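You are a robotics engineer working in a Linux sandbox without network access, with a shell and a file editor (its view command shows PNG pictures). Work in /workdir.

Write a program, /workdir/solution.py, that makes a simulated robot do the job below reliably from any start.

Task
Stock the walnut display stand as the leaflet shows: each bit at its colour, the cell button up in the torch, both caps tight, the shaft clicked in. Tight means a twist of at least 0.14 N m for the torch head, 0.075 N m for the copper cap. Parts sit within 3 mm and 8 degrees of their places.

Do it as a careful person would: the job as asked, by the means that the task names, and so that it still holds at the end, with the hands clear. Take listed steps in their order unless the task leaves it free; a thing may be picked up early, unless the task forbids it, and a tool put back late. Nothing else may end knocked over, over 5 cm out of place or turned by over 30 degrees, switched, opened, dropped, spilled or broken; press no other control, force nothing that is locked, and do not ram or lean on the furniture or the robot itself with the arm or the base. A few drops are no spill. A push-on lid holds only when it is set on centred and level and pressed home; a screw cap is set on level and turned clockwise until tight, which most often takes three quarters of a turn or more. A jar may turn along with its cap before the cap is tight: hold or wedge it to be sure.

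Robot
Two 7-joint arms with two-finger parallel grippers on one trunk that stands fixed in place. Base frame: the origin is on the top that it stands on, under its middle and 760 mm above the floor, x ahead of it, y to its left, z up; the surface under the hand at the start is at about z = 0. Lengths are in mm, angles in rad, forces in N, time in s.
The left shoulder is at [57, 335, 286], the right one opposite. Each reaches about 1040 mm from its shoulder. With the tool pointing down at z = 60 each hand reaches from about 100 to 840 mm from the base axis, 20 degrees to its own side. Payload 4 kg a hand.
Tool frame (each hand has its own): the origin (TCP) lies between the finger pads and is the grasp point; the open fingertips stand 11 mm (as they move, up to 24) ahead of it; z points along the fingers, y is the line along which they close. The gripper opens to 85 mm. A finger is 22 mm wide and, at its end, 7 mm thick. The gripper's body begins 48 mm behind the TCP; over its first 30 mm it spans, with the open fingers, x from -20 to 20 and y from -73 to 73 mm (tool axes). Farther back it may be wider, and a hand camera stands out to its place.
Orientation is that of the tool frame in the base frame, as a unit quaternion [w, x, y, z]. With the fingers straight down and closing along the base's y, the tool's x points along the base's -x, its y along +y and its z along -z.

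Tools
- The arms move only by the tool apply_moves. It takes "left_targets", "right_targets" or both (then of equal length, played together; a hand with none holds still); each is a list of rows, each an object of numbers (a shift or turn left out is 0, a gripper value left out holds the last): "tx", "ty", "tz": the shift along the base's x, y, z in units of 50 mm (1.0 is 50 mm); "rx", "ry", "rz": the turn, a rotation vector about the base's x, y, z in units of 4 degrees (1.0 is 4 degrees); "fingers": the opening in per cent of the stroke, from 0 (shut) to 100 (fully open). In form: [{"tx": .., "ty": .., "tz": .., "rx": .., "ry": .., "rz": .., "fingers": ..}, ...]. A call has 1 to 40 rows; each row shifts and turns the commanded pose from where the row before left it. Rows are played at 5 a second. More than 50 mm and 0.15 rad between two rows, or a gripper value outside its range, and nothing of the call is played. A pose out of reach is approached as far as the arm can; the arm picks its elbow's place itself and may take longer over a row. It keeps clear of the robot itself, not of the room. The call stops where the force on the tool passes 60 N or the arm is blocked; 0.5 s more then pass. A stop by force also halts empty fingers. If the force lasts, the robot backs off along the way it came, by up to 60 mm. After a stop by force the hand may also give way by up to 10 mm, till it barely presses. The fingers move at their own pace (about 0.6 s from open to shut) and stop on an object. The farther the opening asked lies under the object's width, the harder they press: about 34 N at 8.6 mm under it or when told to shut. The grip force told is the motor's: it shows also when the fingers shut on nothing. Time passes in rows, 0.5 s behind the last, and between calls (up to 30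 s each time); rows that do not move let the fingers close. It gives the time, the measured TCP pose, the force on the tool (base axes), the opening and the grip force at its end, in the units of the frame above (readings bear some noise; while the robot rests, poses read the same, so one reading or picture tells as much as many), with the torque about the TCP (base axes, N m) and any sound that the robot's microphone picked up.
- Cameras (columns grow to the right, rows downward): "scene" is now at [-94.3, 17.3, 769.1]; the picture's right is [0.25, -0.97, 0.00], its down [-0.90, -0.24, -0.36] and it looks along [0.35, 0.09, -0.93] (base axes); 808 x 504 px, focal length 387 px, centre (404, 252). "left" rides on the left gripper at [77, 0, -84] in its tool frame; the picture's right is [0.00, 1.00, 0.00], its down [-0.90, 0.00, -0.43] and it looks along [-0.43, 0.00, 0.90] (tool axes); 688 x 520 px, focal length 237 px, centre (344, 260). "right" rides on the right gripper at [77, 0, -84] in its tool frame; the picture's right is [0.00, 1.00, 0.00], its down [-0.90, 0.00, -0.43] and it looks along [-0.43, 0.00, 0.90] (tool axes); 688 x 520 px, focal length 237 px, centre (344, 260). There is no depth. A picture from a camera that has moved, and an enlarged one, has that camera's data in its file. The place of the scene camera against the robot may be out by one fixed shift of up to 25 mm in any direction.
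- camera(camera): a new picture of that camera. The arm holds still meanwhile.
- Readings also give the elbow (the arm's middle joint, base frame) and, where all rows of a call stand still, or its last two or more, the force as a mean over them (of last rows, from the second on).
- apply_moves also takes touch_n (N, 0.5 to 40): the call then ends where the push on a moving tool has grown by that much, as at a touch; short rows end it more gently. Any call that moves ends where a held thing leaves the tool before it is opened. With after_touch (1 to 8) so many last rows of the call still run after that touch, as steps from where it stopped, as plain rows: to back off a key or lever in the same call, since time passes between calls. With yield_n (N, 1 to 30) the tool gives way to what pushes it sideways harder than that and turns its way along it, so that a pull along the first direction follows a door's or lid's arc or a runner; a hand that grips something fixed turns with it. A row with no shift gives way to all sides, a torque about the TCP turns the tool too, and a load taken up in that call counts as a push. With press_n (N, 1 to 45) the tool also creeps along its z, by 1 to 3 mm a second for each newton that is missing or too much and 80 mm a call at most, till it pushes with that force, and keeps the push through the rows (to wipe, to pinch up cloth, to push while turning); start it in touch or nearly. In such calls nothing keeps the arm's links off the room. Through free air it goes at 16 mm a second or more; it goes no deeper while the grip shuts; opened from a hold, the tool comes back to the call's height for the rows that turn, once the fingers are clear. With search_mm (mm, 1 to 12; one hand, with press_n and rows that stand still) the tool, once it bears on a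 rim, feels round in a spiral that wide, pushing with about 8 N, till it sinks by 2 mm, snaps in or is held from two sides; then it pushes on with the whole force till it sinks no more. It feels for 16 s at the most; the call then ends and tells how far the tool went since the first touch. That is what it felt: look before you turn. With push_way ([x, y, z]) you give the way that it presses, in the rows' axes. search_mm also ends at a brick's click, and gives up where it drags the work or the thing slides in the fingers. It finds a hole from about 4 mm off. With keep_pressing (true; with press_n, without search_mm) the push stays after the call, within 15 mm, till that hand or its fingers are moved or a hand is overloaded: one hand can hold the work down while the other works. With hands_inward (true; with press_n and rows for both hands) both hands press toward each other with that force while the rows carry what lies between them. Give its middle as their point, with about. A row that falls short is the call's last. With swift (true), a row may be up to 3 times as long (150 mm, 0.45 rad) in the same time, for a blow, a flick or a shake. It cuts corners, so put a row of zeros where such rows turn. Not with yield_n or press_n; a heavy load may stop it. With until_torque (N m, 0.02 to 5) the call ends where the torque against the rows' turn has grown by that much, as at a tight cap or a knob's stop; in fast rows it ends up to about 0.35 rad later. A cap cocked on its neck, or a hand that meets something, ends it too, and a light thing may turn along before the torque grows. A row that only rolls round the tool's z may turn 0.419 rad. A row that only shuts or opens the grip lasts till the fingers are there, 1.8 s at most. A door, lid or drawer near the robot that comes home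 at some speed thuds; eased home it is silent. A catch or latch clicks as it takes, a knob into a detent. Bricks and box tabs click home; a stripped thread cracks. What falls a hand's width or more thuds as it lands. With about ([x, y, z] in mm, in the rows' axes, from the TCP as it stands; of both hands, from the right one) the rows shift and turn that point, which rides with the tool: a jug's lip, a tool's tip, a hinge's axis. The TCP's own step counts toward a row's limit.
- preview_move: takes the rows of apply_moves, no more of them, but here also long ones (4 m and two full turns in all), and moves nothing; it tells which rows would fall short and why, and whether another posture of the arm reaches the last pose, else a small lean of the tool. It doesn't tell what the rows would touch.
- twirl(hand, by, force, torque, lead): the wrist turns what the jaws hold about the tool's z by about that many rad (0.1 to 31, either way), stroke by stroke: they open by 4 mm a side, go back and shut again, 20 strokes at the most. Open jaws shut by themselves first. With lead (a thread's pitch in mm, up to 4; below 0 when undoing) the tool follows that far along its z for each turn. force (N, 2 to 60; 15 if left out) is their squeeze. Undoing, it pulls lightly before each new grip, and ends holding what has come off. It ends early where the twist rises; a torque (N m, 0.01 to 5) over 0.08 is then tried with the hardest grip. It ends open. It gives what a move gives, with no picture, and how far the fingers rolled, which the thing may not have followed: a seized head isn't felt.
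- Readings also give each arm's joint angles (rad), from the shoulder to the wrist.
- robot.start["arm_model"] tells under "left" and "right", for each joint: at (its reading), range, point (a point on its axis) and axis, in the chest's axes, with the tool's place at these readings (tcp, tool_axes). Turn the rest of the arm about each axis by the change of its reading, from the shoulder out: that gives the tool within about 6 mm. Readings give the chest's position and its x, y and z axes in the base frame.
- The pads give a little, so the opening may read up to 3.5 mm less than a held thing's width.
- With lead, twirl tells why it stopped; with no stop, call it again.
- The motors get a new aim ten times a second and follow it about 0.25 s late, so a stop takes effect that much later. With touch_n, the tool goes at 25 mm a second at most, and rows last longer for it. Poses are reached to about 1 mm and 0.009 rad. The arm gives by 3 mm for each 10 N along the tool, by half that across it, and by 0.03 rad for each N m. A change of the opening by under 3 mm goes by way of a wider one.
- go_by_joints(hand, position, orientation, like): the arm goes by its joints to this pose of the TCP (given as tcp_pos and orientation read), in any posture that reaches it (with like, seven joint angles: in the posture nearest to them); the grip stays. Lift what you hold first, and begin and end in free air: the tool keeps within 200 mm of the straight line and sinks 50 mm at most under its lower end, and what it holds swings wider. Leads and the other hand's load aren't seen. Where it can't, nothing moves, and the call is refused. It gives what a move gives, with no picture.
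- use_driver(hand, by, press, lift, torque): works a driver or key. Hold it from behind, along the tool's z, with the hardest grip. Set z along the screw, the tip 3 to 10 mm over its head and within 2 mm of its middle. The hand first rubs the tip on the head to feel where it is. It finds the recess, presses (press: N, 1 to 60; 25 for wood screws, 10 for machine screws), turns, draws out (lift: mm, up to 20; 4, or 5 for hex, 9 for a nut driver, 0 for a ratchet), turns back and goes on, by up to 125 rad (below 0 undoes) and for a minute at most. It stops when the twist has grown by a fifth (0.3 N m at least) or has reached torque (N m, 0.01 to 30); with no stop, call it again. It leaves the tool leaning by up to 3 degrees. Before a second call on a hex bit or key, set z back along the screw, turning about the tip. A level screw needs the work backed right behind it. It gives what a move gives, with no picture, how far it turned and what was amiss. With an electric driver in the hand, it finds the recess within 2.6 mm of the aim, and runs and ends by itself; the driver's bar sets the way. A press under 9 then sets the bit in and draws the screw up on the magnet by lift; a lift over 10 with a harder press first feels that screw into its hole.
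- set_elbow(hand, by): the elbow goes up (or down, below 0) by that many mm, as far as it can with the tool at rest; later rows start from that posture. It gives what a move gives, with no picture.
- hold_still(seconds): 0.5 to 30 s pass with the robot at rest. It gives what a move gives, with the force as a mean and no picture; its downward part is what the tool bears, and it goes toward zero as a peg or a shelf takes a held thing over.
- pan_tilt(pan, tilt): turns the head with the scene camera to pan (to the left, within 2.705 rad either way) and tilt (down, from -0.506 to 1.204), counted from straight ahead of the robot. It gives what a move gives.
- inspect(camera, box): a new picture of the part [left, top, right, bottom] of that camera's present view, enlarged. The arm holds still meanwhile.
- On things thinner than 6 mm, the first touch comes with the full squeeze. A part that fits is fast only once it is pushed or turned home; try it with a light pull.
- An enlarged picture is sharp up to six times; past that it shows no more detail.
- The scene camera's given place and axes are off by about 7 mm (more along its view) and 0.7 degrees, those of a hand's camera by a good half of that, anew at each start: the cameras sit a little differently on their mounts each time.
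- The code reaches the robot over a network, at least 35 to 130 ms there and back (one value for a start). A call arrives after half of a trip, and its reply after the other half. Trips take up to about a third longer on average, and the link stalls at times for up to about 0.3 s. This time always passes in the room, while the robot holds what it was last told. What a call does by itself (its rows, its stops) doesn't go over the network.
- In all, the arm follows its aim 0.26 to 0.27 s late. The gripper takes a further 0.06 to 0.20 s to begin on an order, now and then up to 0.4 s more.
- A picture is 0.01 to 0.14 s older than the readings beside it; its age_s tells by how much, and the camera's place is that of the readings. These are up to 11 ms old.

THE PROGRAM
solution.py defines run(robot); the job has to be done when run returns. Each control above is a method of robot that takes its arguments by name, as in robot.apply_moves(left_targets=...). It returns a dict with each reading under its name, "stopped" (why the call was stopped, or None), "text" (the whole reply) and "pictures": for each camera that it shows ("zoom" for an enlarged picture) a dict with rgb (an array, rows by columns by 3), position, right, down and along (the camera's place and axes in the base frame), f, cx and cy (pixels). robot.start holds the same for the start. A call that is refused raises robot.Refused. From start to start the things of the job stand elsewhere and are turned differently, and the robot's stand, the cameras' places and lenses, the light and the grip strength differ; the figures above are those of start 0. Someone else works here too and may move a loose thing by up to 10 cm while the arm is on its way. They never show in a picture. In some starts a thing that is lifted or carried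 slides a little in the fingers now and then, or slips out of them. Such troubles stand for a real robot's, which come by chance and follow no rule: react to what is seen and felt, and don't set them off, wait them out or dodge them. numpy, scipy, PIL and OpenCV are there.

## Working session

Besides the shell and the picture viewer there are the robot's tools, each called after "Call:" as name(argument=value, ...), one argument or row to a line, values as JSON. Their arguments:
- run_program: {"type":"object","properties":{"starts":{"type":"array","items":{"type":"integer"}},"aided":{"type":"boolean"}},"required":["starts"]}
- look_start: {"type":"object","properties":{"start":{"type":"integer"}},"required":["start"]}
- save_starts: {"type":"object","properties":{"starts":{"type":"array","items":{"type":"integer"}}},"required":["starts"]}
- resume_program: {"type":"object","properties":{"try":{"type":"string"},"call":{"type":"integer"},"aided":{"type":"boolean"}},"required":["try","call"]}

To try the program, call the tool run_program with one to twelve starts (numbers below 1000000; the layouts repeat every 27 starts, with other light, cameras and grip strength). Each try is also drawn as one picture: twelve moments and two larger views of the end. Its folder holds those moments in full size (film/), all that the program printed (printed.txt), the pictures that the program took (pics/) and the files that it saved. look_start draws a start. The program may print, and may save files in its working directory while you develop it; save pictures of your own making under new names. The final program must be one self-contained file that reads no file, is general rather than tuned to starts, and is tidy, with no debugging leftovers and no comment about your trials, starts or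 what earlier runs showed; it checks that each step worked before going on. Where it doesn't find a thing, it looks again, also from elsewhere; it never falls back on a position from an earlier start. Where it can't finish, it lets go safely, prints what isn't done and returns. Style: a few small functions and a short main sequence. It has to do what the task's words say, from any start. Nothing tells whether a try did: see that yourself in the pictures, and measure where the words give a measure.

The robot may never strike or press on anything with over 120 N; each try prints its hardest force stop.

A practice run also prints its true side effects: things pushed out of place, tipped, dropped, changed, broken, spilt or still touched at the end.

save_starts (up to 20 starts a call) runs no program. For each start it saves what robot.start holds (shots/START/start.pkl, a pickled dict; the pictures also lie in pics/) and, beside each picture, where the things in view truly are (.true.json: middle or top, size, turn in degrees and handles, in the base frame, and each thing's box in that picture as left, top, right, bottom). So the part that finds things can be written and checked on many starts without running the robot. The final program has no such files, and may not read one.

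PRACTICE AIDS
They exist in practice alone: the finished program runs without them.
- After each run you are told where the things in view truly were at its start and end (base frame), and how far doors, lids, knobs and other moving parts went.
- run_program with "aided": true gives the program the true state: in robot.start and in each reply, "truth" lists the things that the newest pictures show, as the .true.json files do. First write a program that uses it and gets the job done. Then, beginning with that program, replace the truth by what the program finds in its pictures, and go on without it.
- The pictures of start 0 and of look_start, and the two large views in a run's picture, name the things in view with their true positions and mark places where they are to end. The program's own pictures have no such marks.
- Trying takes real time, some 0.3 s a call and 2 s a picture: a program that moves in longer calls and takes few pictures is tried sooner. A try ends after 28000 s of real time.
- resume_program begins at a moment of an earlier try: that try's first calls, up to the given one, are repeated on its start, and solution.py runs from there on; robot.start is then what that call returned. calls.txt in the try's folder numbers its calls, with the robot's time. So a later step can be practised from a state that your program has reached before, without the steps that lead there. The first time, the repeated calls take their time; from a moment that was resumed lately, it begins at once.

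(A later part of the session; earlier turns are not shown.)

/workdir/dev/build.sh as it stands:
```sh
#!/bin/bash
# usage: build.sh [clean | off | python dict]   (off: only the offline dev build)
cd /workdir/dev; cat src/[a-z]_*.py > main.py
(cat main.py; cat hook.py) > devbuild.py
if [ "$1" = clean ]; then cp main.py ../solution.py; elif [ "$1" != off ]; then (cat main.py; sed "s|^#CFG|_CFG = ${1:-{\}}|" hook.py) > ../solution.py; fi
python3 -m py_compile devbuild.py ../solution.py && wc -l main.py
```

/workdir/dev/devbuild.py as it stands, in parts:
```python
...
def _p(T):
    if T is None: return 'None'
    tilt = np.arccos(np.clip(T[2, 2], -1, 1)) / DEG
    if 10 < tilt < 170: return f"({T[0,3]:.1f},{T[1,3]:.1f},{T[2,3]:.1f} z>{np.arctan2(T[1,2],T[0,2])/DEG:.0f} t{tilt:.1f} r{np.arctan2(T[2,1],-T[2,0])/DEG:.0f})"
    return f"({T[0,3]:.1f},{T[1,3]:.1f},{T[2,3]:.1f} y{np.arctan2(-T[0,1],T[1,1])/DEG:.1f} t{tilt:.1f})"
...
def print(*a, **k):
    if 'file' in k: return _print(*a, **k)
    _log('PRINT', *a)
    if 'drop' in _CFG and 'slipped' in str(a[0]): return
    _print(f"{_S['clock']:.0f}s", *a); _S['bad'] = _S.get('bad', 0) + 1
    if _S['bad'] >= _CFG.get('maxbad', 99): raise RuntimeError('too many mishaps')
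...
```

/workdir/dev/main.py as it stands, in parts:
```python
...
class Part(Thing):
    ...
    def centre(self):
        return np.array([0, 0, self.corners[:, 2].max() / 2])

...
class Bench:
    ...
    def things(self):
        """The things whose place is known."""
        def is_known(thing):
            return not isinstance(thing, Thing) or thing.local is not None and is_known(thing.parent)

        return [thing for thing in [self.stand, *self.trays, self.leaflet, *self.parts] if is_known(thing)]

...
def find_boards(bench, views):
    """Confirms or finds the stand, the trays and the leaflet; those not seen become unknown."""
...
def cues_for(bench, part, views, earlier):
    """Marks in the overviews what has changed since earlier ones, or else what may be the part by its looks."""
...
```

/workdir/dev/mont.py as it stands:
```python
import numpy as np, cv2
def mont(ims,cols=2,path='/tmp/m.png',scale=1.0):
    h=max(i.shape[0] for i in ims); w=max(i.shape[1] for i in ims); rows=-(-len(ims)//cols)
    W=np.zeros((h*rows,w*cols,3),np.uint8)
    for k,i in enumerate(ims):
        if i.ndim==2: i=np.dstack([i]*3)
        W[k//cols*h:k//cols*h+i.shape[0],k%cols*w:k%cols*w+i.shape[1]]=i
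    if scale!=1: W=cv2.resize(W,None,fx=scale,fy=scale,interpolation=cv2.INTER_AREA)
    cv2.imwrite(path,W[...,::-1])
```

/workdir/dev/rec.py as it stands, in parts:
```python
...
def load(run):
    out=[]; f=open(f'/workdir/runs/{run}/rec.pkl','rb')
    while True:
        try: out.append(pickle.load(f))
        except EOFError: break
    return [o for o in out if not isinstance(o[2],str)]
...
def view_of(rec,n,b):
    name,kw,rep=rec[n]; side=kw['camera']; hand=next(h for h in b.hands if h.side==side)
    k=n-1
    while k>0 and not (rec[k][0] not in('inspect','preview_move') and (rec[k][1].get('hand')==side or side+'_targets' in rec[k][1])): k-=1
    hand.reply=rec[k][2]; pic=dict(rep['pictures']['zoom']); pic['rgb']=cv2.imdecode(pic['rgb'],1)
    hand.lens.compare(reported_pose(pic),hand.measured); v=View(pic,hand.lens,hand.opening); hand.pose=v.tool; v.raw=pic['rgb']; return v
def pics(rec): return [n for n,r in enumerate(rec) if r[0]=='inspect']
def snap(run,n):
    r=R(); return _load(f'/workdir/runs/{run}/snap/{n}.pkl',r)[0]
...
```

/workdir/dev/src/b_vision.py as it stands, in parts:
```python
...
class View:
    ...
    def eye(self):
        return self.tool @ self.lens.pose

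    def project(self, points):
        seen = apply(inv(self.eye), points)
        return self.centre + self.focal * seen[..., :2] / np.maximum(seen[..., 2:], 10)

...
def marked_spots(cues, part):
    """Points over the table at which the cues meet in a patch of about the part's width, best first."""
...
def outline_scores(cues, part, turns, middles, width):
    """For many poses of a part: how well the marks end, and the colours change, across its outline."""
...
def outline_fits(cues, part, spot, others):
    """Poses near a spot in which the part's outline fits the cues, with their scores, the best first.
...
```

```bash
cd /workdir/dev; W=170 ./lg 041_start199 144 156 | head -30; W=170 ./lg 041_start199 172 181 | head -20; echo; W=170 ./lg 041_start191 238 244; ./lk 041_start191 0 238 '\|examine\|leads_for' | grep -i "PRINT\|FORCED\|=====" | head -30; cat t53.py
```

```text
[144 278.8] examine copper capsule 0.60 sup 0.49 views 5 (242.8,-122.6,4.3 z>93 t34.4 r-145) TRUE off [ 0.18 -0.17 0.31] tilt 36 yaw -118.0
[144 278.8] settle copper capsule None (242.8,-122.6,4.3 z>93 t34.4 r-145) TRUE off [ 0.18 -0.17 0.31] tilt 36 yaw -118.0
[145 286.7] l 19 [291.3,520.1,329.5] F [0.0,-0.1,-0.3] o 85.2 j7 1.2 
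[146 289.0] r 8 [244.2,-110.1,169.2] F [0.5,-0.7,0.5] o 85.3 j7 2.8 
[147 289.0] refit copper capsule 0.59 (243.2,-121.6,4.3 z>94 t34.4 r-145) TRUE off [0.25 0.81 0.31] tilt 36 yaw -118.0
[147 289.0] refit copper capsule 0.63 (240.9,-95.6,44.9 z>-86 t145.6 r-35) TRUE off [-0.17 -1.99 -1.18] tilt 36 yaw -118.0
[147 289.0] refit_loose copper capsule 0.59 (243.2,-121.6,4.3 z>94 t34.4 r-145)
[147 289.0] settle copper capsule None (243.2,-121.6,4.3 z>94 t34.4 r-145) TRUE off [0.25 0.81 0.31] tilt 36 yaw -118.0
[147 289.0] plan_move none
[148 298.2] r 22 [291.1,-519.7,332.4] F [0.6,-0.5,0.0] o 85.3 j7 1.2 
[149 303.5] l 21 [257.6,-230.2,126.0] F [0.1,-0.1,0.9] o 0.4 j7 -2.3 
[150 307.3] l 16 {'touch_n': 4} [258.4,-231.2,46.7] F [0.2,0.6,-0.2] o 0.4 j7 -2.3 
[151 309.1] l 6 {'touch_n': 4} [258.6,-231.4,42.7] F [-0.4,0.3,0.7] o 0.4 j7 -2.3 @ 6: TOUCH
[152 309.9] l 1 [258.8,-232.1,42.7] F [-1.0,3.1,4.8] o 0.4 j7 -2.3 
[153 313.7] l 16 {'touch_n': 15} [238.9,-266.9,42.8] F [1.0,2.4,5.8] o 0.4 j7 -2.4 
[154 315.5] l 6 [239.2,-267.1,124.6] F [0.0,0.1,-0.5] o 0.4 j7 -2.4 
[154 315.5] PRINT copper capsule: the beige tray had to be drawn aside
[154 315.5] --- survey copper capsule
[155 322.2] l 30 [341.9,190.7,388.5] F [0.5,-0.3,0.1] o 85.0 j7 2.4 
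[156 326.6] r 19 [341.8,-188.0,393.5] F [0.3,-1.1,-0.3] o 85.3 j7 2.7 
[172 371.5] r 12 [240.0,-108.9,166.1] F [0.0,0.4,-0.4] o 85.3 j7 2.7 
[173 371.5] refit copper capsule 0.62 (242.9,-121.5,4.3 z>95 t34.4 r-145) TRUE off [-0.24 0.82 0.31] tilt 36 yaw -118.0
[173 371.5] refit copper capsule 0.66 (240.3,-95.6,44.9 z>-86 t145.6 r-35) TRUE off [-0.65 -2.02 -1.18] tilt 36 yaw -118.0
[173 371.5] refit_loose copper capsule 0.62 (242.9,-121.5,4.3 z>95 t34.4 r-145)
[173 371.5] settle copper capsule None (242.9,-121.5,4.3 z>95 t34.4 r-145) TRUE off [-0.24 0.82 0.31] tilt 36 yaw -118.0
[173 371.5] plan_move none
[174 381.3] r 22 [289.9,-521.7,329.3] F [0.1,0.1,-0.5] o 85.3 j7 1.2 
[175 386.5] l 22 [271.2,-251.0,123.3] F [-0.2,-0.2,-0.3] o 0.0 j7 0.9 
[176 390.3] l 16 {'touch_n': 4} [274.5,-251.0,49.8] F [-0.2,0.4,-0.2] o 0.0 j7 0.9 
[177 392.4] l 8 {'touch_n': 4} [274.6,-249.7,42.8] F [0.1,0.6,0.4] o 0.0 j7 0.9 @ 7: TOUCH
[178 393.1] l 1 [274.6,-249.7,42.8] F [-0.5,2.2,4.3] o 0.0 j7 0.9 
[179 396.3] l 12 {'touch_n': 15} [295.0,-271.5,42.7] F [-3.4,2.3,6.8] o 0.0 j7 0.9 
[180 398.1] l 6 [297.3,-271.7,124.0] F [0.3,-0.6,-0.5] o 0.0 j7 1.0 
[180 398.1] PRINT copper capsule: the beige tray had to be drawn aside
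[180 398.1] --- survey copper capsule
[181 401.6] l 14 [341.3,191.7,388.2] F [-0.1,0.3,0.3] o 85.0 j7 2.7 

[238 556.2] refit copper cap 0.53 (232.4,60.7,54.3 y-97.1 t0.0)
[238 556.2] ===== torch head
[240 556.2] plan_move torch head right cost 4.8 pick(275.9,-155.5,51.6 z>-135 t165.0 r0) put(169.7,144.0,111.0 z>-126 t165.0 r0) span 30.0 to torch barrel drop 0
[241 560.6] r 11 [276.0,-156.8,125.4] F [-0.5,0.9,0.0] o 58.4 j7 0.0 
[243 560.6] slide beige tray 0.51 (273.2,-204.7,0.0 y-90.1 t0.0)
[243 560.6] support ['torch head'] 0.04
[243 560.6] refit torch head 0.07 (269.5,-160.2,19.0 y-90.2 t0.0)
[243 560.6] PRINT torch head: the torch head is not where it was
[243 560.6] --- survey torch head
[244 565.1] r 18 [340.9,-190.2,390.8] F [0.5,-0.7,0.2] o 84.9 j7 2.7 
58 ===== torch barrel
75 ===== driver handle
85 FORCED DROP
87 PRINT driver handle: the driver handle slipped out of the fingers
127 ===== copper capsule
137 FORCED DROP
139 PRINT copper capsule: the copper capsule slipped out of the fingers
180 ===== cell
210 ===== copper cap
238 ===== torch head
# t53.py out cols run:n ...   raw pictures side by side
import pickle,cv2,numpy as np,sys
def load(run):
    out=[]; f=open(f'/workdir/runs/{run}/rec.pkl','rb')
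    while True:
        try: out.append(pickle.load(f))
        except EOFError: break
    return out
R={}; ims=[]; cols=int(sys.argv[1])
for a in sys.argv[2:]:
    r,ns=a.split(':'); r=r.replace('s','_start'); rec=load(r)
    for n in ns.split(','):
        n=str(max(k for k in range(int(n)+1) if rec[k][0]=='inspect'))
        im=cv2.imdecode(rec[int(n)][2]['pictures']['zoom']['rgb'],1)[...,::-1].copy(); cv2.putText(im,a.split(':')[0]+':'+n,(5,20),0,.6,(255,255,255),2); ims.append(im)
while len(ims)%cols: ims.append(ims[0]*0)
m=np.vstack([np.hstack(ims[i:i+cols]) for i in range(0,len(ims),cols)])
k=min(1,1600/m.shape[1]); cv2.imwrite('/tmp/m.png',cv2.resize(m,None,fx=k,fy=k,interpolation=cv2.INTER_AREA))
```

```bash
cd /workdir/dev; python3 t53.py 3 041s191:243,245,247,249,251,253; grep "torch head" ../runs/041_start191/log.txt | head -8 | cut -c1-200; grep -n "def sightings" -A32 src/b_vision.py; grep -n "def nearness" -A8 src/b_vision.py;  grep -n "def novelty" -A32 src/b_vision.py; grep -n "def cue" -A16 src/b_vision.py
```

```text
[238  556.2] ===== torch head
[240  556.2] plan_move torch head right cost 4.8 pick(275.9,-155.5,51.6 z>-135 t165.0 r0) put(169.7,144.0,111.0 z>-126 t165.0 r0) span 30.0 to torch barrel drop 0 1.4s
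[243  560.6] support ['torch head'] 0.04 0.0s
[243  560.6] refit torch head 0.07 (269.5,-160.2,19.0 y-90.2 t0.0) 0.0s
[243  560.6] PRINT torch head: the torch head is not where it was
[243  560.6] --- survey torch head
[255  581.7] leads_for torch head [[206, -150, 19], [205, -260, 16]] 2.8s
[266  617.8] examine torch head 0.32 sup 0.26 views 3 (191.1,-150.1,20.7 z>2 t94.3 r95) 1.0s
525:def sightings(cues, part, others):
526-    """The middles of up to three places where the part may be, the likeliest first."""
527-    fits = [outline_fits(cues, part, spot, others)[0] for spot in itertools.islice(marked_spots(cues, part), 12)]
528-    fits = [(score, apply(where, part.centre)) for score, where in fits]
529-    fits = sorted(((score * nearness(part, middle) ** 3, middle) for score, middle in fits), key=lambda fit: -fit[0])
530-    places = []
531-    for score, middle in fits:
532-        if score > 0.7 * fits[0][0] and all(norm(middle - place) > 25 for place in places):
533-            places.append(middle)
534-    return places[:3]
535-
536-
537-def examine(cues, views, part, spot, others):
538-    """Fits the part near a spot of which there are enlarged views; gives how sure that is, from 0 to 1."""
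539-    parts = solids_of(thing for thing in others if isinstance(thing, Part))
540-    fits = outline_fits(cues + [cue(view, 0, parts) for view in views], part, spot, others)
541-    guesses = []
542-    for score, where in fits:
543-        if score > 0.8 * fits[0][0] and all(where[:3, 2] @ guess[:3, 2] < 0.99 for guess in guesses):
544-            guesses.append(where)
545-    flipped = guesses[0] @ part.lookalike(180, 0)
546-    homes = [on.pose @ at for on, at in part.places(others) if norm(apply(on.pose @ at, part.centre) - spot) < 35]
547-    score = fit_freely(views, part, others, [*guesses[:4], flipped, *homes])
548-    return (score + outline_scores(cues, part, part.pose[None, :3, :3], part.middle[None], 1.2)[0]) / 2
549-
550-
551-def fit_freely(views, part, others, guesses):
552-    """Gives the part that pose near the guesses which explains most edges; gives its support."""
553-    def fit(guess, reaches, floor):
554-        part.put(None, guess)
555-        axes = part.pose @ rigid(part.centre)
556-        adjust([(view, part) for view in views], [(part, axes, (2, 2, 2, 4, 4, 8))], others, reaches)
557-        total, count = tally(views, [part], others)
520:def nearness(part, points):
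521-    """1 where a part got lost, and a little less far from there."""
522-    return 1 if part.last is None else 1 - np.minimum(norm((points - part.last)[..., :2], axis=-1), 600) / 3000
523-
524-
525-def sightings(cues, part, others):
526-    """The middles of up to three places where the part may be, the likeliest first."""
527-    fits = [outline_fits(cues, part, spot, others)[0] for spot in itertools.islice(marked_spots(cues, part), 12)]
528-    fits = [(score, apply(where, part.centre)) for score, where in fits]
406:def novelty(view, earlier=None, gone=()):
407-    """How much each pixel differs from an earlier picture, from 0 to 1.
408-
409-    Without one, and where it shows solids that are gone, a pixel is compared with those round it.
410-    """
411-    before = cv2.medianBlur(view.rgb.astype(np.uint8), 81).astype(np.float32)
412-    if earlier:
413-        kept = ~view.mask(gone, 4)
414-        before[kept] = earlier.sample(earlier.rgb, earlier.project(view.spots(15)))[kept]
415-    now, before = np.sqrt(view.rgb + 15), np.sqrt(before + 15)
416-    step = now - np.clip(now, cv2.erode(before, None), cv2.dilate(before, None))
417-    grey = step.mean(2, keepdims=True)
418-    size = norm(grey + 2 * (step - grey), axis=2)
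419-    return size ** 2 / (size ** 2 + 1)
420-
421-
422-def cue(view, marks, ignored):
423-    """A view with layers for outlines: whether a pixel counts, whether it may be the part's, its colour."""
424-    valid = np.pad(~view.mask(view.robot() + ignored, 2)[1:-1, 1:-1], 1)
425-    root = np.sqrt(cv2.GaussianBlur(view.rgb, (0, 0), view.focal / 900) + 15)
426-    tones = 2 * root - root.mean(2, keepdims=True)
427-    return view, np.dstack([valid, marks * valid]).astype(np.float32), tones
428-
429-
430-def without_long_patches(view, marks, part):
431-    """Clears the patches that are much longer than the part can look."""
432-    _, patches, stats, _ = cv2.connectedComponentsWithStats((marks > 0.3).astype(np.uint8), connectivity=4)
433-    too_long = np.hypot(*stats[:, 2:4].T) > 2.2 * norm(part.size) * view.focal / view.eye[2, 3]
434-    return marks * (1 - cv2.dilate((too_long[patches] & (patches > 0)).astype(np.uint8), None))
435-
436-
437-def marked_spots(cues, part):
438-    """Points over the table at which the cues meet in a patch of about the part's width, best first."""
422:def cue(view, marks, ignored):
423-    """A view with layers for outlines: whether a pixel counts, whether it may be the part's, its colour."""
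424-    valid = np.pad(~view.mask(view.robot() + ignored, 2)[1:-1, 1:-1], 1)
425-    root = np.sqrt(cv2.GaussianBlur(view.rgb, (0, 0), view.focal / 900) + 15)
426-    tones = 2 * root - root.mean(2, keepdims=True)
427-    return view, np.dstack([valid, marks * valid]).astype(np.float32), tones
428-
429-
430-def without_long_patches(view, marks, part):
431-    """Clears the patches that are much longer than the part can look."""
432-    _, patches, stats, _ = cv2.connectedComponentsWithStats((marks > 0.3).astype(np.uint8), connectivity=4)
433-    too_long = np.hypot(*stats[:, 2:4].T) > 2.2 * norm(part.size) * view.focal / view.eye[2, 3]
434-    return marks * (1 - cv2.dilate((too_long[patches] & (patches > 0)).astype(np.uint8), None))
435-
436-
437-def marked_spots(cues, part):
438-    """Points over the table at which the cues meet in a patch of about the part's width, best first."""
```

View /tmp/m.png

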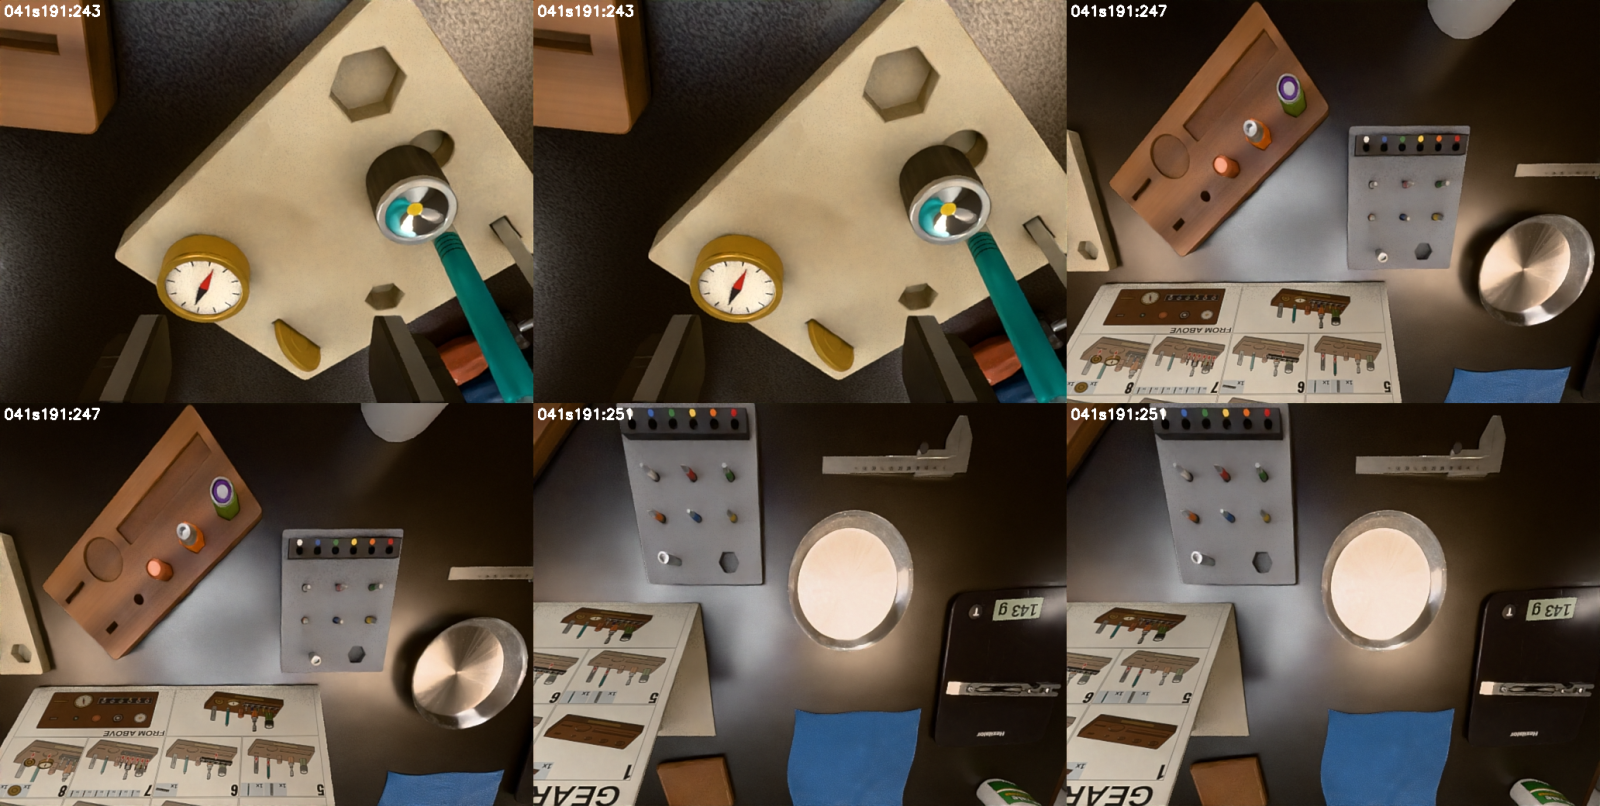

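```bash
cd /workdir/dev; cat > t70.py <<'E'
import pickle,sys,numpy as np
f=open(f'/workdir/runs/{sys.argv[1]}/rec.pkl','rb'); n=0; last=None
while True:
    try: name,kw,r=pickle.load(f)
    except EOFError: break
    tr=r.get('truth')
    for t in (tr.get('things', []) if isinstance(tr, dict) else tr or []):
        if sys.argv[2] in t['name']:
            c=np.array(t['centre'])
            if last is None or np.abs(c-last).max()>1: print(n,name,r.get('clock'),c,t['tilt'],t['yaw'])
            last=c
    n+=1
E
python3 t70.py 041_start191 "torch head" | head; W=150 ./lg 041_start191 0 14 | head -20; ls ../runs/041_start191/snap; cat t58.py | head -30
```

```text
[ 1 1.8] r 5 [340.2,-190.5,390.3] F [0.1,0.4,-0.5] o 85.2 j7 2.7 
[ 2 3.0] l 3 [500.9,377.7,390.5] F [-0.2,0.7,-0.2] o 85.3 j7 -2.6 
[ 3 19.0] l go_by 0 [339.9,190.1,389.6] F [-0.1,0.8,0.8] o 85.3 j7 2.7 
[ 6 22.4] l 7 [450.3,400.9,390.1] F [0.5,0.3,-0.8] o 85.3 j7 3.1 
[ 7 25.8] r 7 [449.6,-399.0,390.3] F [1.4,-0.4,0.7] o 85.2 j7 3.1 
[ 10 28.3] r 7 [209.1,-329.0,390.2] F [-0.5,-0.4,-0.1] o 85.2 j7 2.5 
[ 11 30.9] l 7 [209.1,331.2,390.5] F [0.1,-1.0,-0.1] o 85.3 j7 2.5 
[ 13 30.9] find_board stand 0.64 (211.8,45.7,-8.5 y-51.0 t0.0)
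[ 14 32.5] l 2 [209.3,330.1,459.0] F [-0.1,-0.2,0.4] o 85.3 j7 2.5 
127.pkl
139.pkl
180.pkl
210.pkl
238.pkl
243.pkl
309.pkl
321.pkl
352.pkl
39.pkl
433.pkl
450.pkl
468.pkl
58.pkl
75.pkl
779.pkl
828.pkl
844.pkl
860.pkl
87.pkl
img0.npy
img1.npy
img2.npy
img3.npy
img4.npy
img5.npy
# true / false finds: support now and in the first views
from rec import *
import re,glob
for run in sys.argv[1:]:
    rec=load(run); log=open(f'/workdir/runs/{run}/log.txt').read().split('\n'); sn=snaps(run); cache={}; seen=set()
    for l in log:
        m=re.match(r'\[ *(\d+) .*examine ([a-z ]+) ([\d.]+) sup ([\d.]+) views (\d) \(([-\d.]+),([-\d.]+),([-\d.]+) (?:z>([-\d]+) t([\d.]+) r([-\d]+)|y([-\d.]+) t([\d.]+))\)(?: TRUE off \[(.*?)\])?',l)
        if not m or int(m[1])<60: continue
        n=max(s for s in sn if s<int(m[1])); xyz=[float(m[k]) for k in (6,7,8)]
        key=(m[2],round(xyz[0]/30),round(xyz[1]/30))
        if key in seen: continue
        seen.add(key)
        if n not in cache:
            b=snap(run,n); cache={n:(b,[view_of(rec,k,b) for k in [k for k in pics(rec) if k>n][:6]])}
        b,views=cache[n]; p=next(q for q in b.parts if q.name==m[2]); p.parent=p.local=None; o=b.things()
        cues=cues_for(b,p,views,b.first_views)
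        p.local=pose(*xyz,float(m[9]),float(m[10]))@pose(yaw=float(m[11])) if m[9] else pose(*xyz,float(m[12]),0 if float(m[13])<90 else 180)
        off=norm(np.array(m[14].split(),float)) if m[14] else -1
        print('T' if 0<=off<12 else 'F' if off>0 else '?',run[-3:],m[1],m[2][-8:],m[3],'sup',m[4],'nov %.2f now %.2f then %.2f d %d'%(outline_scores(cues,p,p.pose[None,:3,:3],p.middle[None],1.2)[0],support(views,[p],o),support(b.first_views,[p],o),-1 if p.last is None else norm((p.middle-p.last)[:2])),flush=True)
```

```bash
cd /workdir/dev; cat rec.py; cat > t71.py <<'E'
from rec import *
rec=load('041_start191')
print([ (k,rec[k][1]['camera'][0]) for k in pics(rec) if k<260])
E
python3 t71.py | head -5;  python3 t53.py 3 041s191:4,12,90,98,143,185
```

```text
# offline access to a run's record
import pickle,sys,time
exec(open('/workdir/dev/devbuild.py').read())
from mont import mont
print=_print; _CFG.clear()
class R: pass
def load(run):
    out=[]; f=open(f'/workdir/runs/{run}/rec.pkl','rb')
    while True:
        try: out.append(pickle.load(f))
        except EOFError: break
    return [o for o in out if not isinstance(o[2],str)]
def bench_of(rec):
    r=R(); r.start=rec[0][2]; return Bench(r)
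def view_of(rec,n,b):
    name,kw,rep=rec[n]; side=kw['camera']; hand=next(h for h in b.hands if h.side==side)
    k=n-1
    while k>0 and not (rec[k][0] not in('inspect','preview_move') and (rec[k][1].get('hand')==side or side+'_targets' in rec[k][1])): k-=1
    hand.reply=rec[k][2]; pic=dict(rep['pictures']['zoom']); pic['rgb']=cv2.imdecode(pic['rgb'],1)
    hand.lens.compare(reported_pose(pic),hand.measured); v=View(pic,hand.lens,hand.opening); hand.pose=v.tool; v.raw=pic['rgb']; return v
def pics(rec): return [n for n,r in enumerate(rec) if r[0]=='inspect']
def snap(run,n):
    r=R(); return _load(f'/workdir/runs/{run}/snap/{n}.pkl',r)[0]
def draw(v,things,others=(),k=1):
    im=cv2.resize(v.raw,None,fx=k,fy=k,interpolation=cv2.INTER_CUBIC)
    for t in things:
        p,_,h=visible_edges(v,t,list(others))
        for (x,y),hh in zip(v.project(apply(t.pose,p)),h): cv2.circle(im,(int(((x+.5)*k-.5)*16),int(((y+.5)*k-.5)*16)),10,(0,255,255) if hh else (255,0,255),-1,cv2.LINE_AA,4)
    return im
def crop(v,p,o=(),S=400,span=None,also=()):
    x,y=v.project(p.middle); s=v.focal/norm(v.eye[:3,3]-p.middle); k=S/(s*(span or max(p.length*.9,50)))
    return cv2.warpAffine(draw(v,[p,*also],o,k=k),np.float32([[1,0,S/2-x*k],[0,1,S/2-y*k]]),(S,S))
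def held(run):
    """(part name, view, nominal part) for the first put-hover picture of every part in a run"""
    import re
    rec=load(run); log=open(f'/workdir/runs/{run}/log.txt').read().split('\n'); sn=sorted(int(f[:-4]) for f in _os.listdir(f'/workdir/runs/{run}/snap')); out=[]; seen=set()
    for l in log:
        m=re.match(r'\[ *(\d+) .*fit_load ([a-z ]+) \d',l)
        if m and m[2] not in seen:
            seen.add(m[2]); n=int(m[1]); b=snap(run,max(s for s in sn if s<n)); p=next(q for q in b.parts if q.name==m[2])
            new=next(q for q in make_parts(b.stand,*b.trays) if q.name==p.name); p.solids,p.lines,p.holes=new.solids,new.lines,new.holes
            v=view_of(rec,n,b); h=next(h for h in b.hands if h.side==rec[n][1]['camera'])
            g=max(k for k in range(n) if rec[k][0]=='apply_moves' and [r.get('fingers') for r in rec[k][1].get(h.side+'_targets',[])]==[0])
            i=max(k for k in range(g) if rec[k][0]=='inspect'); vi=view_of(rec,i,b); car=p.parent or p; sight(b,vi,car)
            h.reply=rec[g][2]; loc=inv(h.measured)@p.pose; loc[1,3]=0; h.pose=v.tool; p.parent,p.local=h,loc
            out.append((p,v,b))
    return out
def snaps(run): return sorted(int(f[:-4]) for f in _os.listdir(f'/workdir/runs/{run}/snap') if f.endswith('.pkl'))
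class Stop(BaseException): pass
class Fake:
    """gives the recorded replies in turn; state(n, fn) hooks can look at the bench"""
    class Refused(Exception): pass
    def __init__(s,rec,n,stop): s.rec,s.n,s.stop=rec,n,stop; s.start=rec[0][2]
    def __getattr__(s,name):
        def f(**kw):
            if s.n>=s.stop: raise Stop()
            if name=='preview_move' and s.rec[s.n+1][0]!=name: return {'text':''}
            while s.rec[s.n+1][0]=='preview_move' and name!='preview_move': s.n+=1
            moves=('apply_moves','go_by_joints','twirl')
            if name=='inspect':
                while s.rec[s.n+1][0]!='inspect':
                    s.n+=1; a,k,r=s.rec[s.n]
                    for h in _S['bench'].hands if a in moves else ():
                        if k.get('hand')==h.side or h.side+'_targets' in k: h.reply=r; h.aim=h.pose=h.measured
            if name in moves and s.rec[s.n+1][0]=='inspect': return next(r for a,_,r in s.rec[s.n::-1] if a in moves)
            s.n+=1; a,_,r=s.rec[s.n]; _S['n']=s.n
            r=dict(r); r['pictures']={k:{**v,'rgb':cv2.imdecode(v['rgb'],1)} for k,v in r['pictures'].items()}
            tr=r.get('truth') or {}
            for t in (tr.get('things',[]) if isinstance(tr,dict) else tr): _S['truth'][t['name']]=t
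            return r
        return f
_vi=View.__init__
def _vinit(s,picture,*a): _vi(s,picture,*a); s.raw=np.asarray(picture['rgb'])
View.__init__=_vinit
def replay(run,n,stop,log=False):
    rec=load(run); fake=Fake(rec,n,stop); b,k=_load(f'/workdir/runs/{run}/snap/{n}.pkl',fake)
    _S['log']=sys.stdout if log else None; _S['bench']=b
    try:
        for p in b.parts[k:]: stock(b,p)
    except Stop: pass
    _S['log']=None
    return b
def after(name,fn):
    f=globals()[name]
    def g(*a,**k): r=f(*a,**k); fn(r,*a,**k); return r
    globals()[name]=g
[(4, 'r'), (5, 'l'), (8, 'r'), (9, 'l'), (12, 'r'), (13, 'l'), (21, 'r'), (24, 'r'), (27, 'r'), (33, 'l'), (36, 'l'), (39, 'l'), (42, 'r'), (43, 'r'), (44, 'r'), (45, 'l'), (48, 'r'), (49, 'r'), (50, 'r'), (51, 'l'), (54, 'r'), (55, 'r'), (56, 'r'), (57, 'l'), (58, 'l'), (64, 'r'), (70, 'r'), (75, 'r'), (81, 'l'), (90, 'r'), (91, 'l'), (94, 'r'), (95, 'l'), (98, 'r'), (99, 'l'), (102, 'l'), (105, 'l'), (108, 'l'), (111, 'l'), (116, 'l'), (122, 'l'), (127, 'l'), (133, 'r'), (142, 'r'), (143, 'l'), (146, 'r'), (147, 'l'), (150, 'r'), (151, 'l'), (154, 'r'), (155, 'l'), (160, 'r'), (161, 'l'), (164, 'r'), (169, 'r'), (175, 'r'), (180, 'r'), (185, 'r'), (193, 'r'), (199, 'r'), (205, 'r'), (210, 'r'), (215, 'r'), (221, 'r'), (230, 'r'), (238, 'r'), (243, 'r'), (246, 'r'), (247, 'l'), (250, 'r'), (251, 'l'), (254, 'r'), (255, 'l'), (258, 'r'), (259, 'r')]
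```

View /tmp/m.png

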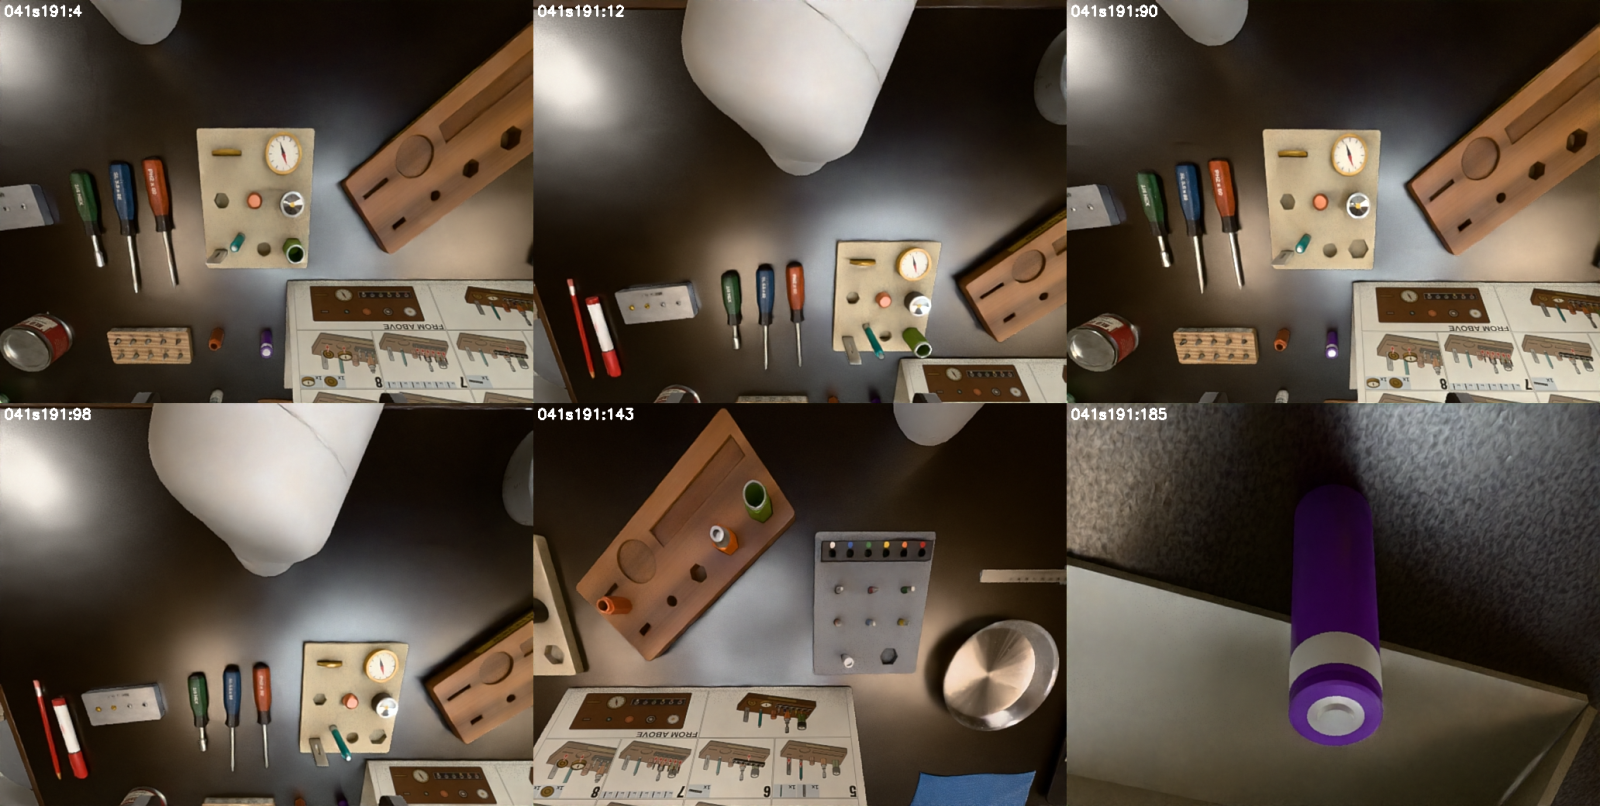

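```bash
cd /workdir/dev; python3 t53.py 3 041s191:150,215,238,246,250,254; W=150 ./lg 041_start191 210 222 | head -24
```

```text
[210 434.5] ===== copper cap
[212 434.5] plan_move copper cap right cost 5.6 pick(269.1,-202.1,48.2 z>-90 t165.0 r0) put(234.3,66.3,87.5 z>-97 t165.0 r0) span 20.0 to copper capsu
[213 438.6] r 13 [269.9,-202.2,125.3] F [0.1,0.6,0.1] o 48.7 j7 -0.0 
[215 438.6] slide beige tray 0.64 (272.9,-204.4,0.0 y-90.0 t0.0)
[215 438.6] support ['copper cap'] 0.49
[216 441.7] r 11 {'touch_n': 6} [269.5,-201.4,70.6] F [-0.1,0.3,-0.2] o 29.0 j7 -0.2 
[217 443.2] r 5 {'touch_n': 4} [269.4,-201.3,47.2] F [-0.4,0.2,-1.8] o 29.0 j7 -0.3 
[218 444.2] r 1 [269.3,-201.3,46.9] F [0.4,0.8,-0.4] o 20.1 j7 -0.3 
[219 445.4] r 3 [269.1,-201.1,67.9] F [0.3,0.2,1.8] o 20.1 j7 -0.2 
[220 448.4] r 12 [233.6,65.9,121.1] F [-0.5,-0.3,-0.5] o 20.1 j7 -0.3 
[221 448.4] slide stand 0.65 (211.1,44.0,0.0 y-51.1 t0.0)
[221 448.4] refit copper capsule 0.47 (232.4,61.0,10.0 y68.6 t0.0) TRUE off [ 0.39 0.01 -0.5 ] tilt 0 yaw -171.0
[221 448.4] fit_roll fit_load copper cap 0.34 moved [-0.96 0.1 0.12] [0. 0. 0.]
[221 448.4] take_aim (233.0,67.1,86.7 z>-96 t165.0 r0)
[222 450.6] r 7 {'touch_n': 5} [232.8,67.3,91.2] F [-0.3,-0.3,0.4] o 20.1 j7 -0.4 
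```

View /tmp/m.png

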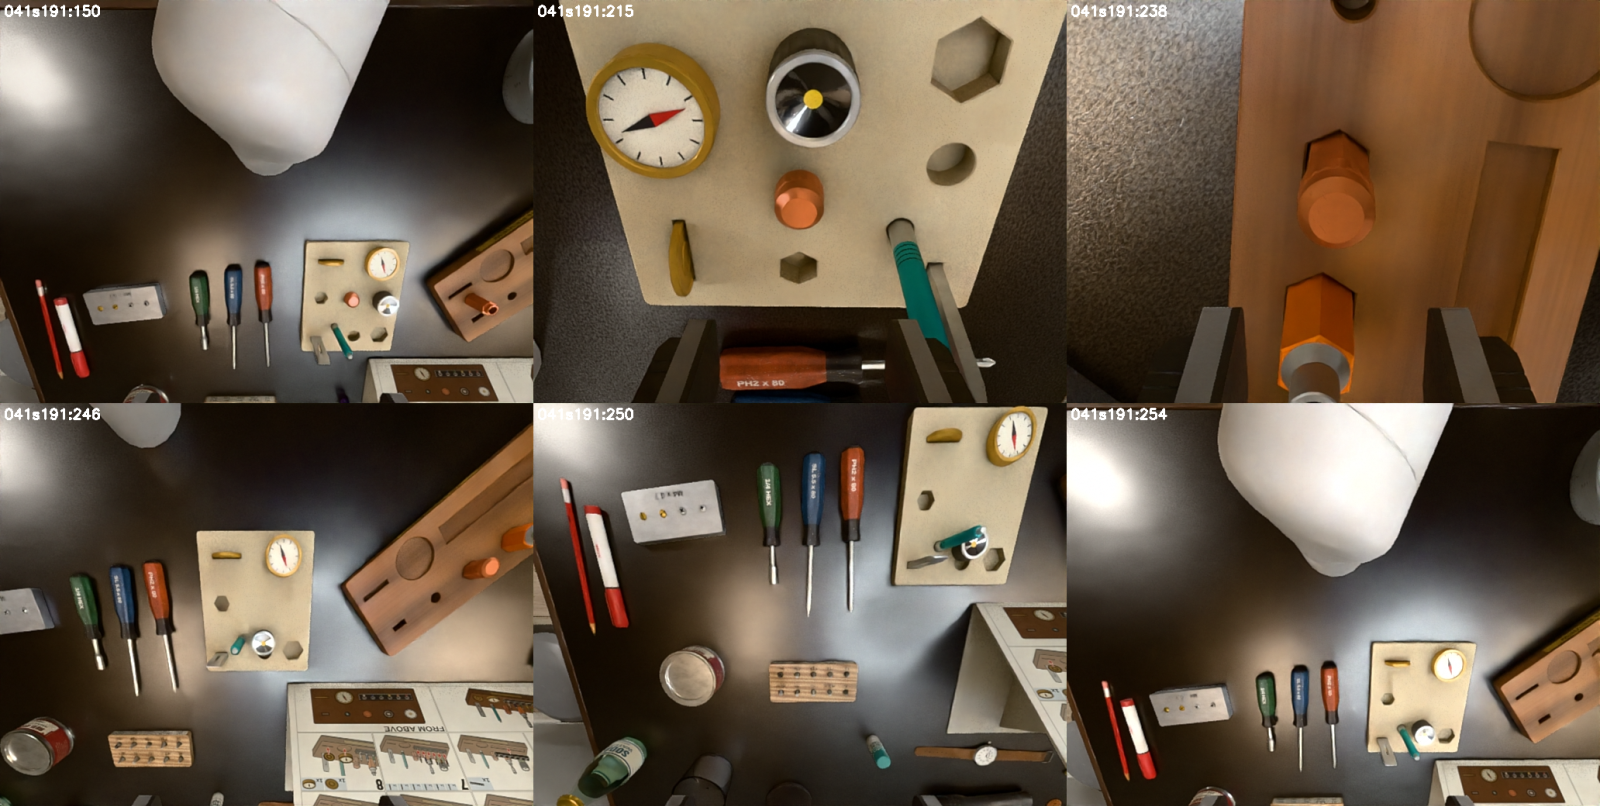

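```bash
cd /workdir/dev; sed -n 437,520p src/b_vision.py; cat > t72.py <<'E'
from rec import *
run='041_start191'; rec=load(run); b=snap(run,243)
views=[view_of(rec,k,b) for k in (246,247,250,251,254,255)]
find_boards(b,views)
p=b.parts[5]; print(p.last, p.local)
cues=cues_for(b,p,views,b.first_views); o=b.things()
for s in itertools.islice(marked_spots(cues,p),12):
    sc,w=outline_fits(cues,p,s,o)[0]; print(s,round(sc,2),_p(w))
print('true',[(round(sc,2),_p(w)) for sc,w in outline_fits(cues,p,np.array([316,-196,36.]),o)[:3]])
print(outline_scores(cues,p,np.eye(3)[None],np.array([[316,-196,19+p.centre[2]]]),1.5), p.centre,p.size)
ims=[]
for v,l,_ in cues[::2]:
    x,y=v.project(np.array([280,-190,30.])).astype(int)
    im=v.raw.copy(); m=np.dstack([l[...,1]*255,l[...,1]*255,(1-l[...,0])*200]).astype(np.uint8)
    ims.append(np.vstack([cv2.warpAffine(i,np.float32([[2,0,250-2*x],[0,2,200-2*y]]),(500,400)) for i in (im,m)]))
cv2.imwrite('/tmp/m.png',np.hstack(ims)[...,::-1])
E
./build.sh off; python3 t72.py | head -30
```

```text
def marked_spots(cues, part):
    """Points over the table at which the cues meet in a patch of about the part's width, best first."""
    points = np.stack(np.meshgrid(range(20, 660, 4), range(-596, 600, 4), range(3, 60, 8), indexing="ij"), -1)
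    total, blur = 0, np.median(part.size) / 4
    for view, layers, _ in cues:
        sharp, broad = (cv2.GaussianBlur(layers, (0, 0), sigma) for sigma in (blur, 3 * blur + 3))
        sharp[..., 1] -= sharp[..., 0] * broad[..., 1] / (broad[..., 0] + 0.01)
        total = total + view.sample(sharp, view.project(points))
    merit = total[..., 1] / (total[..., 0] + 1) * nearness(part, points) ** 3
    while merit.max() > 0.05:
        spot = points[np.unravel_index(merit.argmax(), merit.shape)]
        merit[norm(points - spot, axis=3) < 15 + part.size.max() / 2] = 0
        yield spot


@functools.lru_cache(None)
def outlines(part):
    """300 directions round a part and, as seen from each, 40 points on its outline with their normals."""
    heights, angles = np.linspace(-0.997, 0.997, 300), 2.39996 * np.arange(300)
    towards = np.c_[np.sqrt(1 - heights ** 2)[:, None] * np.c_[np.cos(angles), np.sin(angles)], heights]
    solids, table = [solid - part.centre for solid in part.solids], []
    for toward in towards:
        points, directions = dotted(np.vstack([prism_edges(solid, 1e4 * toward) for solid in solids]), 0.5)
        normals = unit(np.cross(directions, toward))
        points, normals, plane = np.vstack([points, points]), np.vstack([normals, -normals]), null_space([toward])
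        beside = np.insert((points + 0.4 * normals) @ plane, 2, 1, axis=1)
        outside = np.all([(beside @ ConvexHull(solid @ plane).equations.T).max(1) > 0.2 for solid in solids], 0)
        weights = np.cumsum(outside * np.tile(norm(np.cross(directions, toward), axis=1), 2))
        chosen = np.searchsorted(weights, (np.arange(40) + 0.5) / 40 * weights[-1])
        table.append([points[chosen], normals[chosen]])
    return towards, np.array(table)


def outline_scores(cues, part, turns, middles, width):
    """For many poses of a part: how well the marks end, and the colours change, across its outline."""
    towards, table = outlines(part)
    total, count = 0, 40
    for view, layers, tones in cues:
        toward = np.einsum("ni,nij->nj", view.eye[:3, 3] - middles, turns)
        points, normals = np.moveaxis(table[(toward @ towards.T).argmax(1)] @ turns[:, None].swapaxes(2, 3), 1, 0)
        across = max(width, 1.2 * view.eye[2, 3] / view.focal)
        inner, outer = (view.project(middles[:, None] + points + by * normals)
                        for by in (-min(across, part.size.min() / 2), across))
        step = np.sum((view.sample(tones, inner) - view.sample(tones, outer)) ** 2, axis=2)
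        inner, outer = view.sample(layers, inner), view.sample(layers, outer)
        valid = inner[..., 0] * outer[..., 0]
        total = total + np.sum(valid * (inner[..., 1] - outer[..., 1] + 0.6 * step / (step + 6)), axis=1)
        count = count + valid.sum(1)
    return total / count


def outline_fits(cues, part, spot, others):
    """Poses near a spot in which the part's outline fits the cues, with their scores, the best first.

    Swarms of poses on the foot, on the head and lying in eight directions each breed their best.
    Ten swarms rest flat on the table or a board; ten more may lean.
    """
    random = np.random.default_rng(0)
    boards = board_solids(others)
    cues = [(view, *layers) for view, *layers in cues if view.shows(spot)]
    rests = [(0, 0), (0, 180), *((yaw, 90) for yaw in range(0, 360, 45))]
    angles = np.c_[np.repeat(rests * 2, 48, axis=0), random.uniform(0, 360, 960)]
    leans, middles = np.arange(960) >= 480, np.tile(spot, (960, 1))
    for spread in np.geomspace(1, 0.03, 16):
        play = np.c_[14 + 90 * (angles[:, 1] % 180 == 0), 14 * leans, leans + 20]
        angles = angles + random.normal(0, spread, (960, 3)) * play
        turns = Rotation.from_euler("ZYZ", angles, degrees=True).as_matrix()
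        middles = middles + np.einsum("nij,nj->ni", turns, random.normal(0, spread * (3 + part.size / 6), (960, 3)))
        lowest = middles[:, 2] + (turns[:, 2] @ (part.corners - part.centre).T).min(1)
        middles[:, 2] += np.where(leans, np.clip(lowest, 0, 45), floor_under(middles, boards)) - lowest
        scores = outline_scores(cues, part, turns, middles, 7 * np.sqrt(spread)) * (1 - 0.1 * leans)
        best = np.argsort(-scores.reshape(20, 48))[:, :6] + 48 * np.arange(20)[:, None]
        angles, middles = angles[np.repeat(best, 8)], middles[np.repeat(best, 8)]
    poses = [rigid(middle, turn) @ rigid(-part.centre)
             for middle, turn in zip(middles[::48], Rotation.from_matrix(turns[best[:, 0]]).as_rotvec())]
    return sorted(zip(scores[best[:, 0]], poses), key=lambda fit: -fit[0])


def floor_under(points, solids):
    """The height of the table, or of the highest of the solids, at points."""
    return np.max([block[-1] * (distances(points, block)[0] == 0) for block in footprints(solids)], 0, initial=0)


def nearness(part, points):
2193 main.py
[ 273.29 -158.73   33.75] NoneTraceback (most recent call last):
  File "/workdir/dev/t72.py", line 8, in <module>
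    sc,w=outline_fits(cues,p,s,o)[0]; print(s,round(sc,2),_p(w))
                                                          ^^
NameError: name '_p' is not defined. Did you mean: 'np'?
```

View /tmp/m.png

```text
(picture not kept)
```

```bash
cd /workdir/dev; sed -i '1a from rec import _p' t72.py; python3 t72.py | head -30
```

```text
[ 273.29 -158.73   33.75] None
[192 132  27] 0.25 (204.7,120.2,46.9 z>130 t90.0 r-24)
[ 200 -264   19] 0.44 (204.5,-274.7,15.1 z>89 t88.2 r-23)
[ 348 -308    3] 0.19 (322.0,-320.5,29.5 y-137.9 t180.0)
[ 208 -212   43] 0.26 (204.6,-229.6,20.3 z>91 t99.9 r10)
[ 196 -108   43] 0.15 (214.9,-88.9,14.9 z>131 t90.0 r140)
[200 -28  51] 0.24 (221.2,-16.3,48.6 z>-137 t96.4 r56)
[172 164  59] 0.36 (164.6,169.2,46.2 z>-51 t96.9 r-165)
[192 140  59] 0.33 (164.5,170.2,47.0 z>-51 t90.0 r-107)
[192 112   3] 0.26 (201.4,121.0,35.9 z>130 t97.5 r-31)
[ 204 -164   35] 0.44 (221.2,-149.6,19.0 z>180 t90.6 r-122)
[ 204 -316   27] 0.19 (234.6,-312.0,15.0 z>93 t90.0 r59)
[196 -88  19] 0.15 (215.0,-89.8,14.9 z>129 t90.0 r142)
true [(np.float64(0.46), '(314.5,-197.5,48.5 y70.4 t180.0)'), (np.float64(0.46), '(314.6,-197.3,19.0 y39.3 t0.0)'), (np.float64(0.43), '(314.4,-197.4,17.9 y159.7 t2.5)')]
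[0.4] [ 0.    0.   14.75] [30.  30.  29.5]
```

View /tmp/m.png

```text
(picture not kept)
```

```bash
cd /workdir/dev; cmp ../solution.py bak/solution031.py && echo fallback-in-place; grep -n "class View" -A48 src/b_vision.py; cat >> t72.py <<'E'
for v,e in zip(views,b.first_views): print(np.median(v.rgb,(0,1)),np.median(e.rgb,(0,1)),np.median(v.raw,(0,1)))
for k in (4,5,8,9,12,13): print(np.median(view_of(rec,k,b).raw,(0,1)))
E
python3 t72.py | tail -12
```

```text
fallback-in-place
8:class View:
9-    """A picture of a hand's camera."""
10-
11-    def __init__(self, picture, lens, opening):
12-        self.focal, self.centre = picture["f"], np.array([picture["cx"], picture["cy"]]) - 0.5
13-        self.reported, self.lens, self.opening = reported_pose(picture), lens, round(opening)
14-        self.rgb = cv2.GaussianBlur(np.asarray(picture["rgb"], np.float32), (0, 0), 0.8)
15-        self.size = np.array(self.rgb.shape[1::-1])
16-
17-    @property
18-    def tool(self):
19-        return self.lens.tool_at(self.reported)
20-
21-    @property
22-    def eye(self):
23-        return self.tool @ self.lens.pose
24-
25-    def project(self, points):
26-        seen = apply(inv(self.eye), points)
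27-        return self.centre + self.focal * seen[..., :2] / np.maximum(seen[..., 2:], 10)
28-
29-    def shows(self, point, margin=0):
30-        return np.all(np.abs(self.project(point) - self.size / 2) < self.size / 2 - margin)
31-
32-    def spots(self, z):
33-        """The points at height z that the pixels show."""
34-        slopes = (np.indices(self.size).T - self.centre) / self.focal
35-        rays = np.insert(slopes, 2, 1, axis=2) @ self.eye[:3, :3].T
36-        return self.eye[:3, 3] + rays * (z - self.eye[2, 3]) / rays[..., 2:]
37-
38-    def sample(self, image, pixels):
39-        flat = pixels.reshape(len(pixels), -1, 2).astype(np.float32)
40-        values = cv2.remap(image, flat, None, cv2.INTER_LINEAR, borderMode=cv2.BORDER_REPLICATE)
41-        return values.reshape(pixels.shape[:-1] + image.shape[2:])
42-
43-    def mask(self, solids, grow=0):
44-        """The pixels that convex solids cover."""
45-        mask = np.zeros(self.rgb.shape[:2], np.uint8)
46-        for solid in solids:
47-            depths = apply(inv(self.eye), solid)[:, 2] - 15
48-            near, far = np.nonzero((depths[:, None] <= 0) & (depths > 0))
49-            cuts = solid[near] + (solid[far] - solid[near]) * (depths[near] / (depths[near] - depths[far]))[:, None]
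50-            if depths.max() > 0:
51-                pixels = self.project(np.vstack([solid[depths > 0], cuts]))
52-                cv2.fillConvexPoly(mask, cv2.convexHull(np.round(pixels * 4).astype(np.int32)), 1, shift=2)
53-        widen = cv2.dilate if grow > 0 else cv2.erode
54-        return widen(mask, np.ones((2 * abs(grow) + 1,) * 2, np.uint8)) > 0
55-
56-    def covers(self, mask, pixels):
[93.09 75.12 57.29] [76.94 63.78 48.19] [92. 75. 57.]
[96.23 73.48 52.14] [104.06  81.19  56.94] [95. 73. 51.]
[82.24 72.96 61.47] [93.88 83.69 69.38] [82. 73. 61.]
[69.39 70.6  58.41] [77.38 77.62 65.5 ] [68. 70. 58.]
[92.17 83.27 73.75] [80.12 72.12 63.66] [92. 83. 74.]
[69.18 55.24 42.99] [75.69 60.16 47.28] [69. 55. 42.]
[76. 63. 48.]
[102.  80.  56.]
[93. 83. 69.]
[76. 77. 65.]
[80. 72. 64.]
[75. 59. 47.]
```

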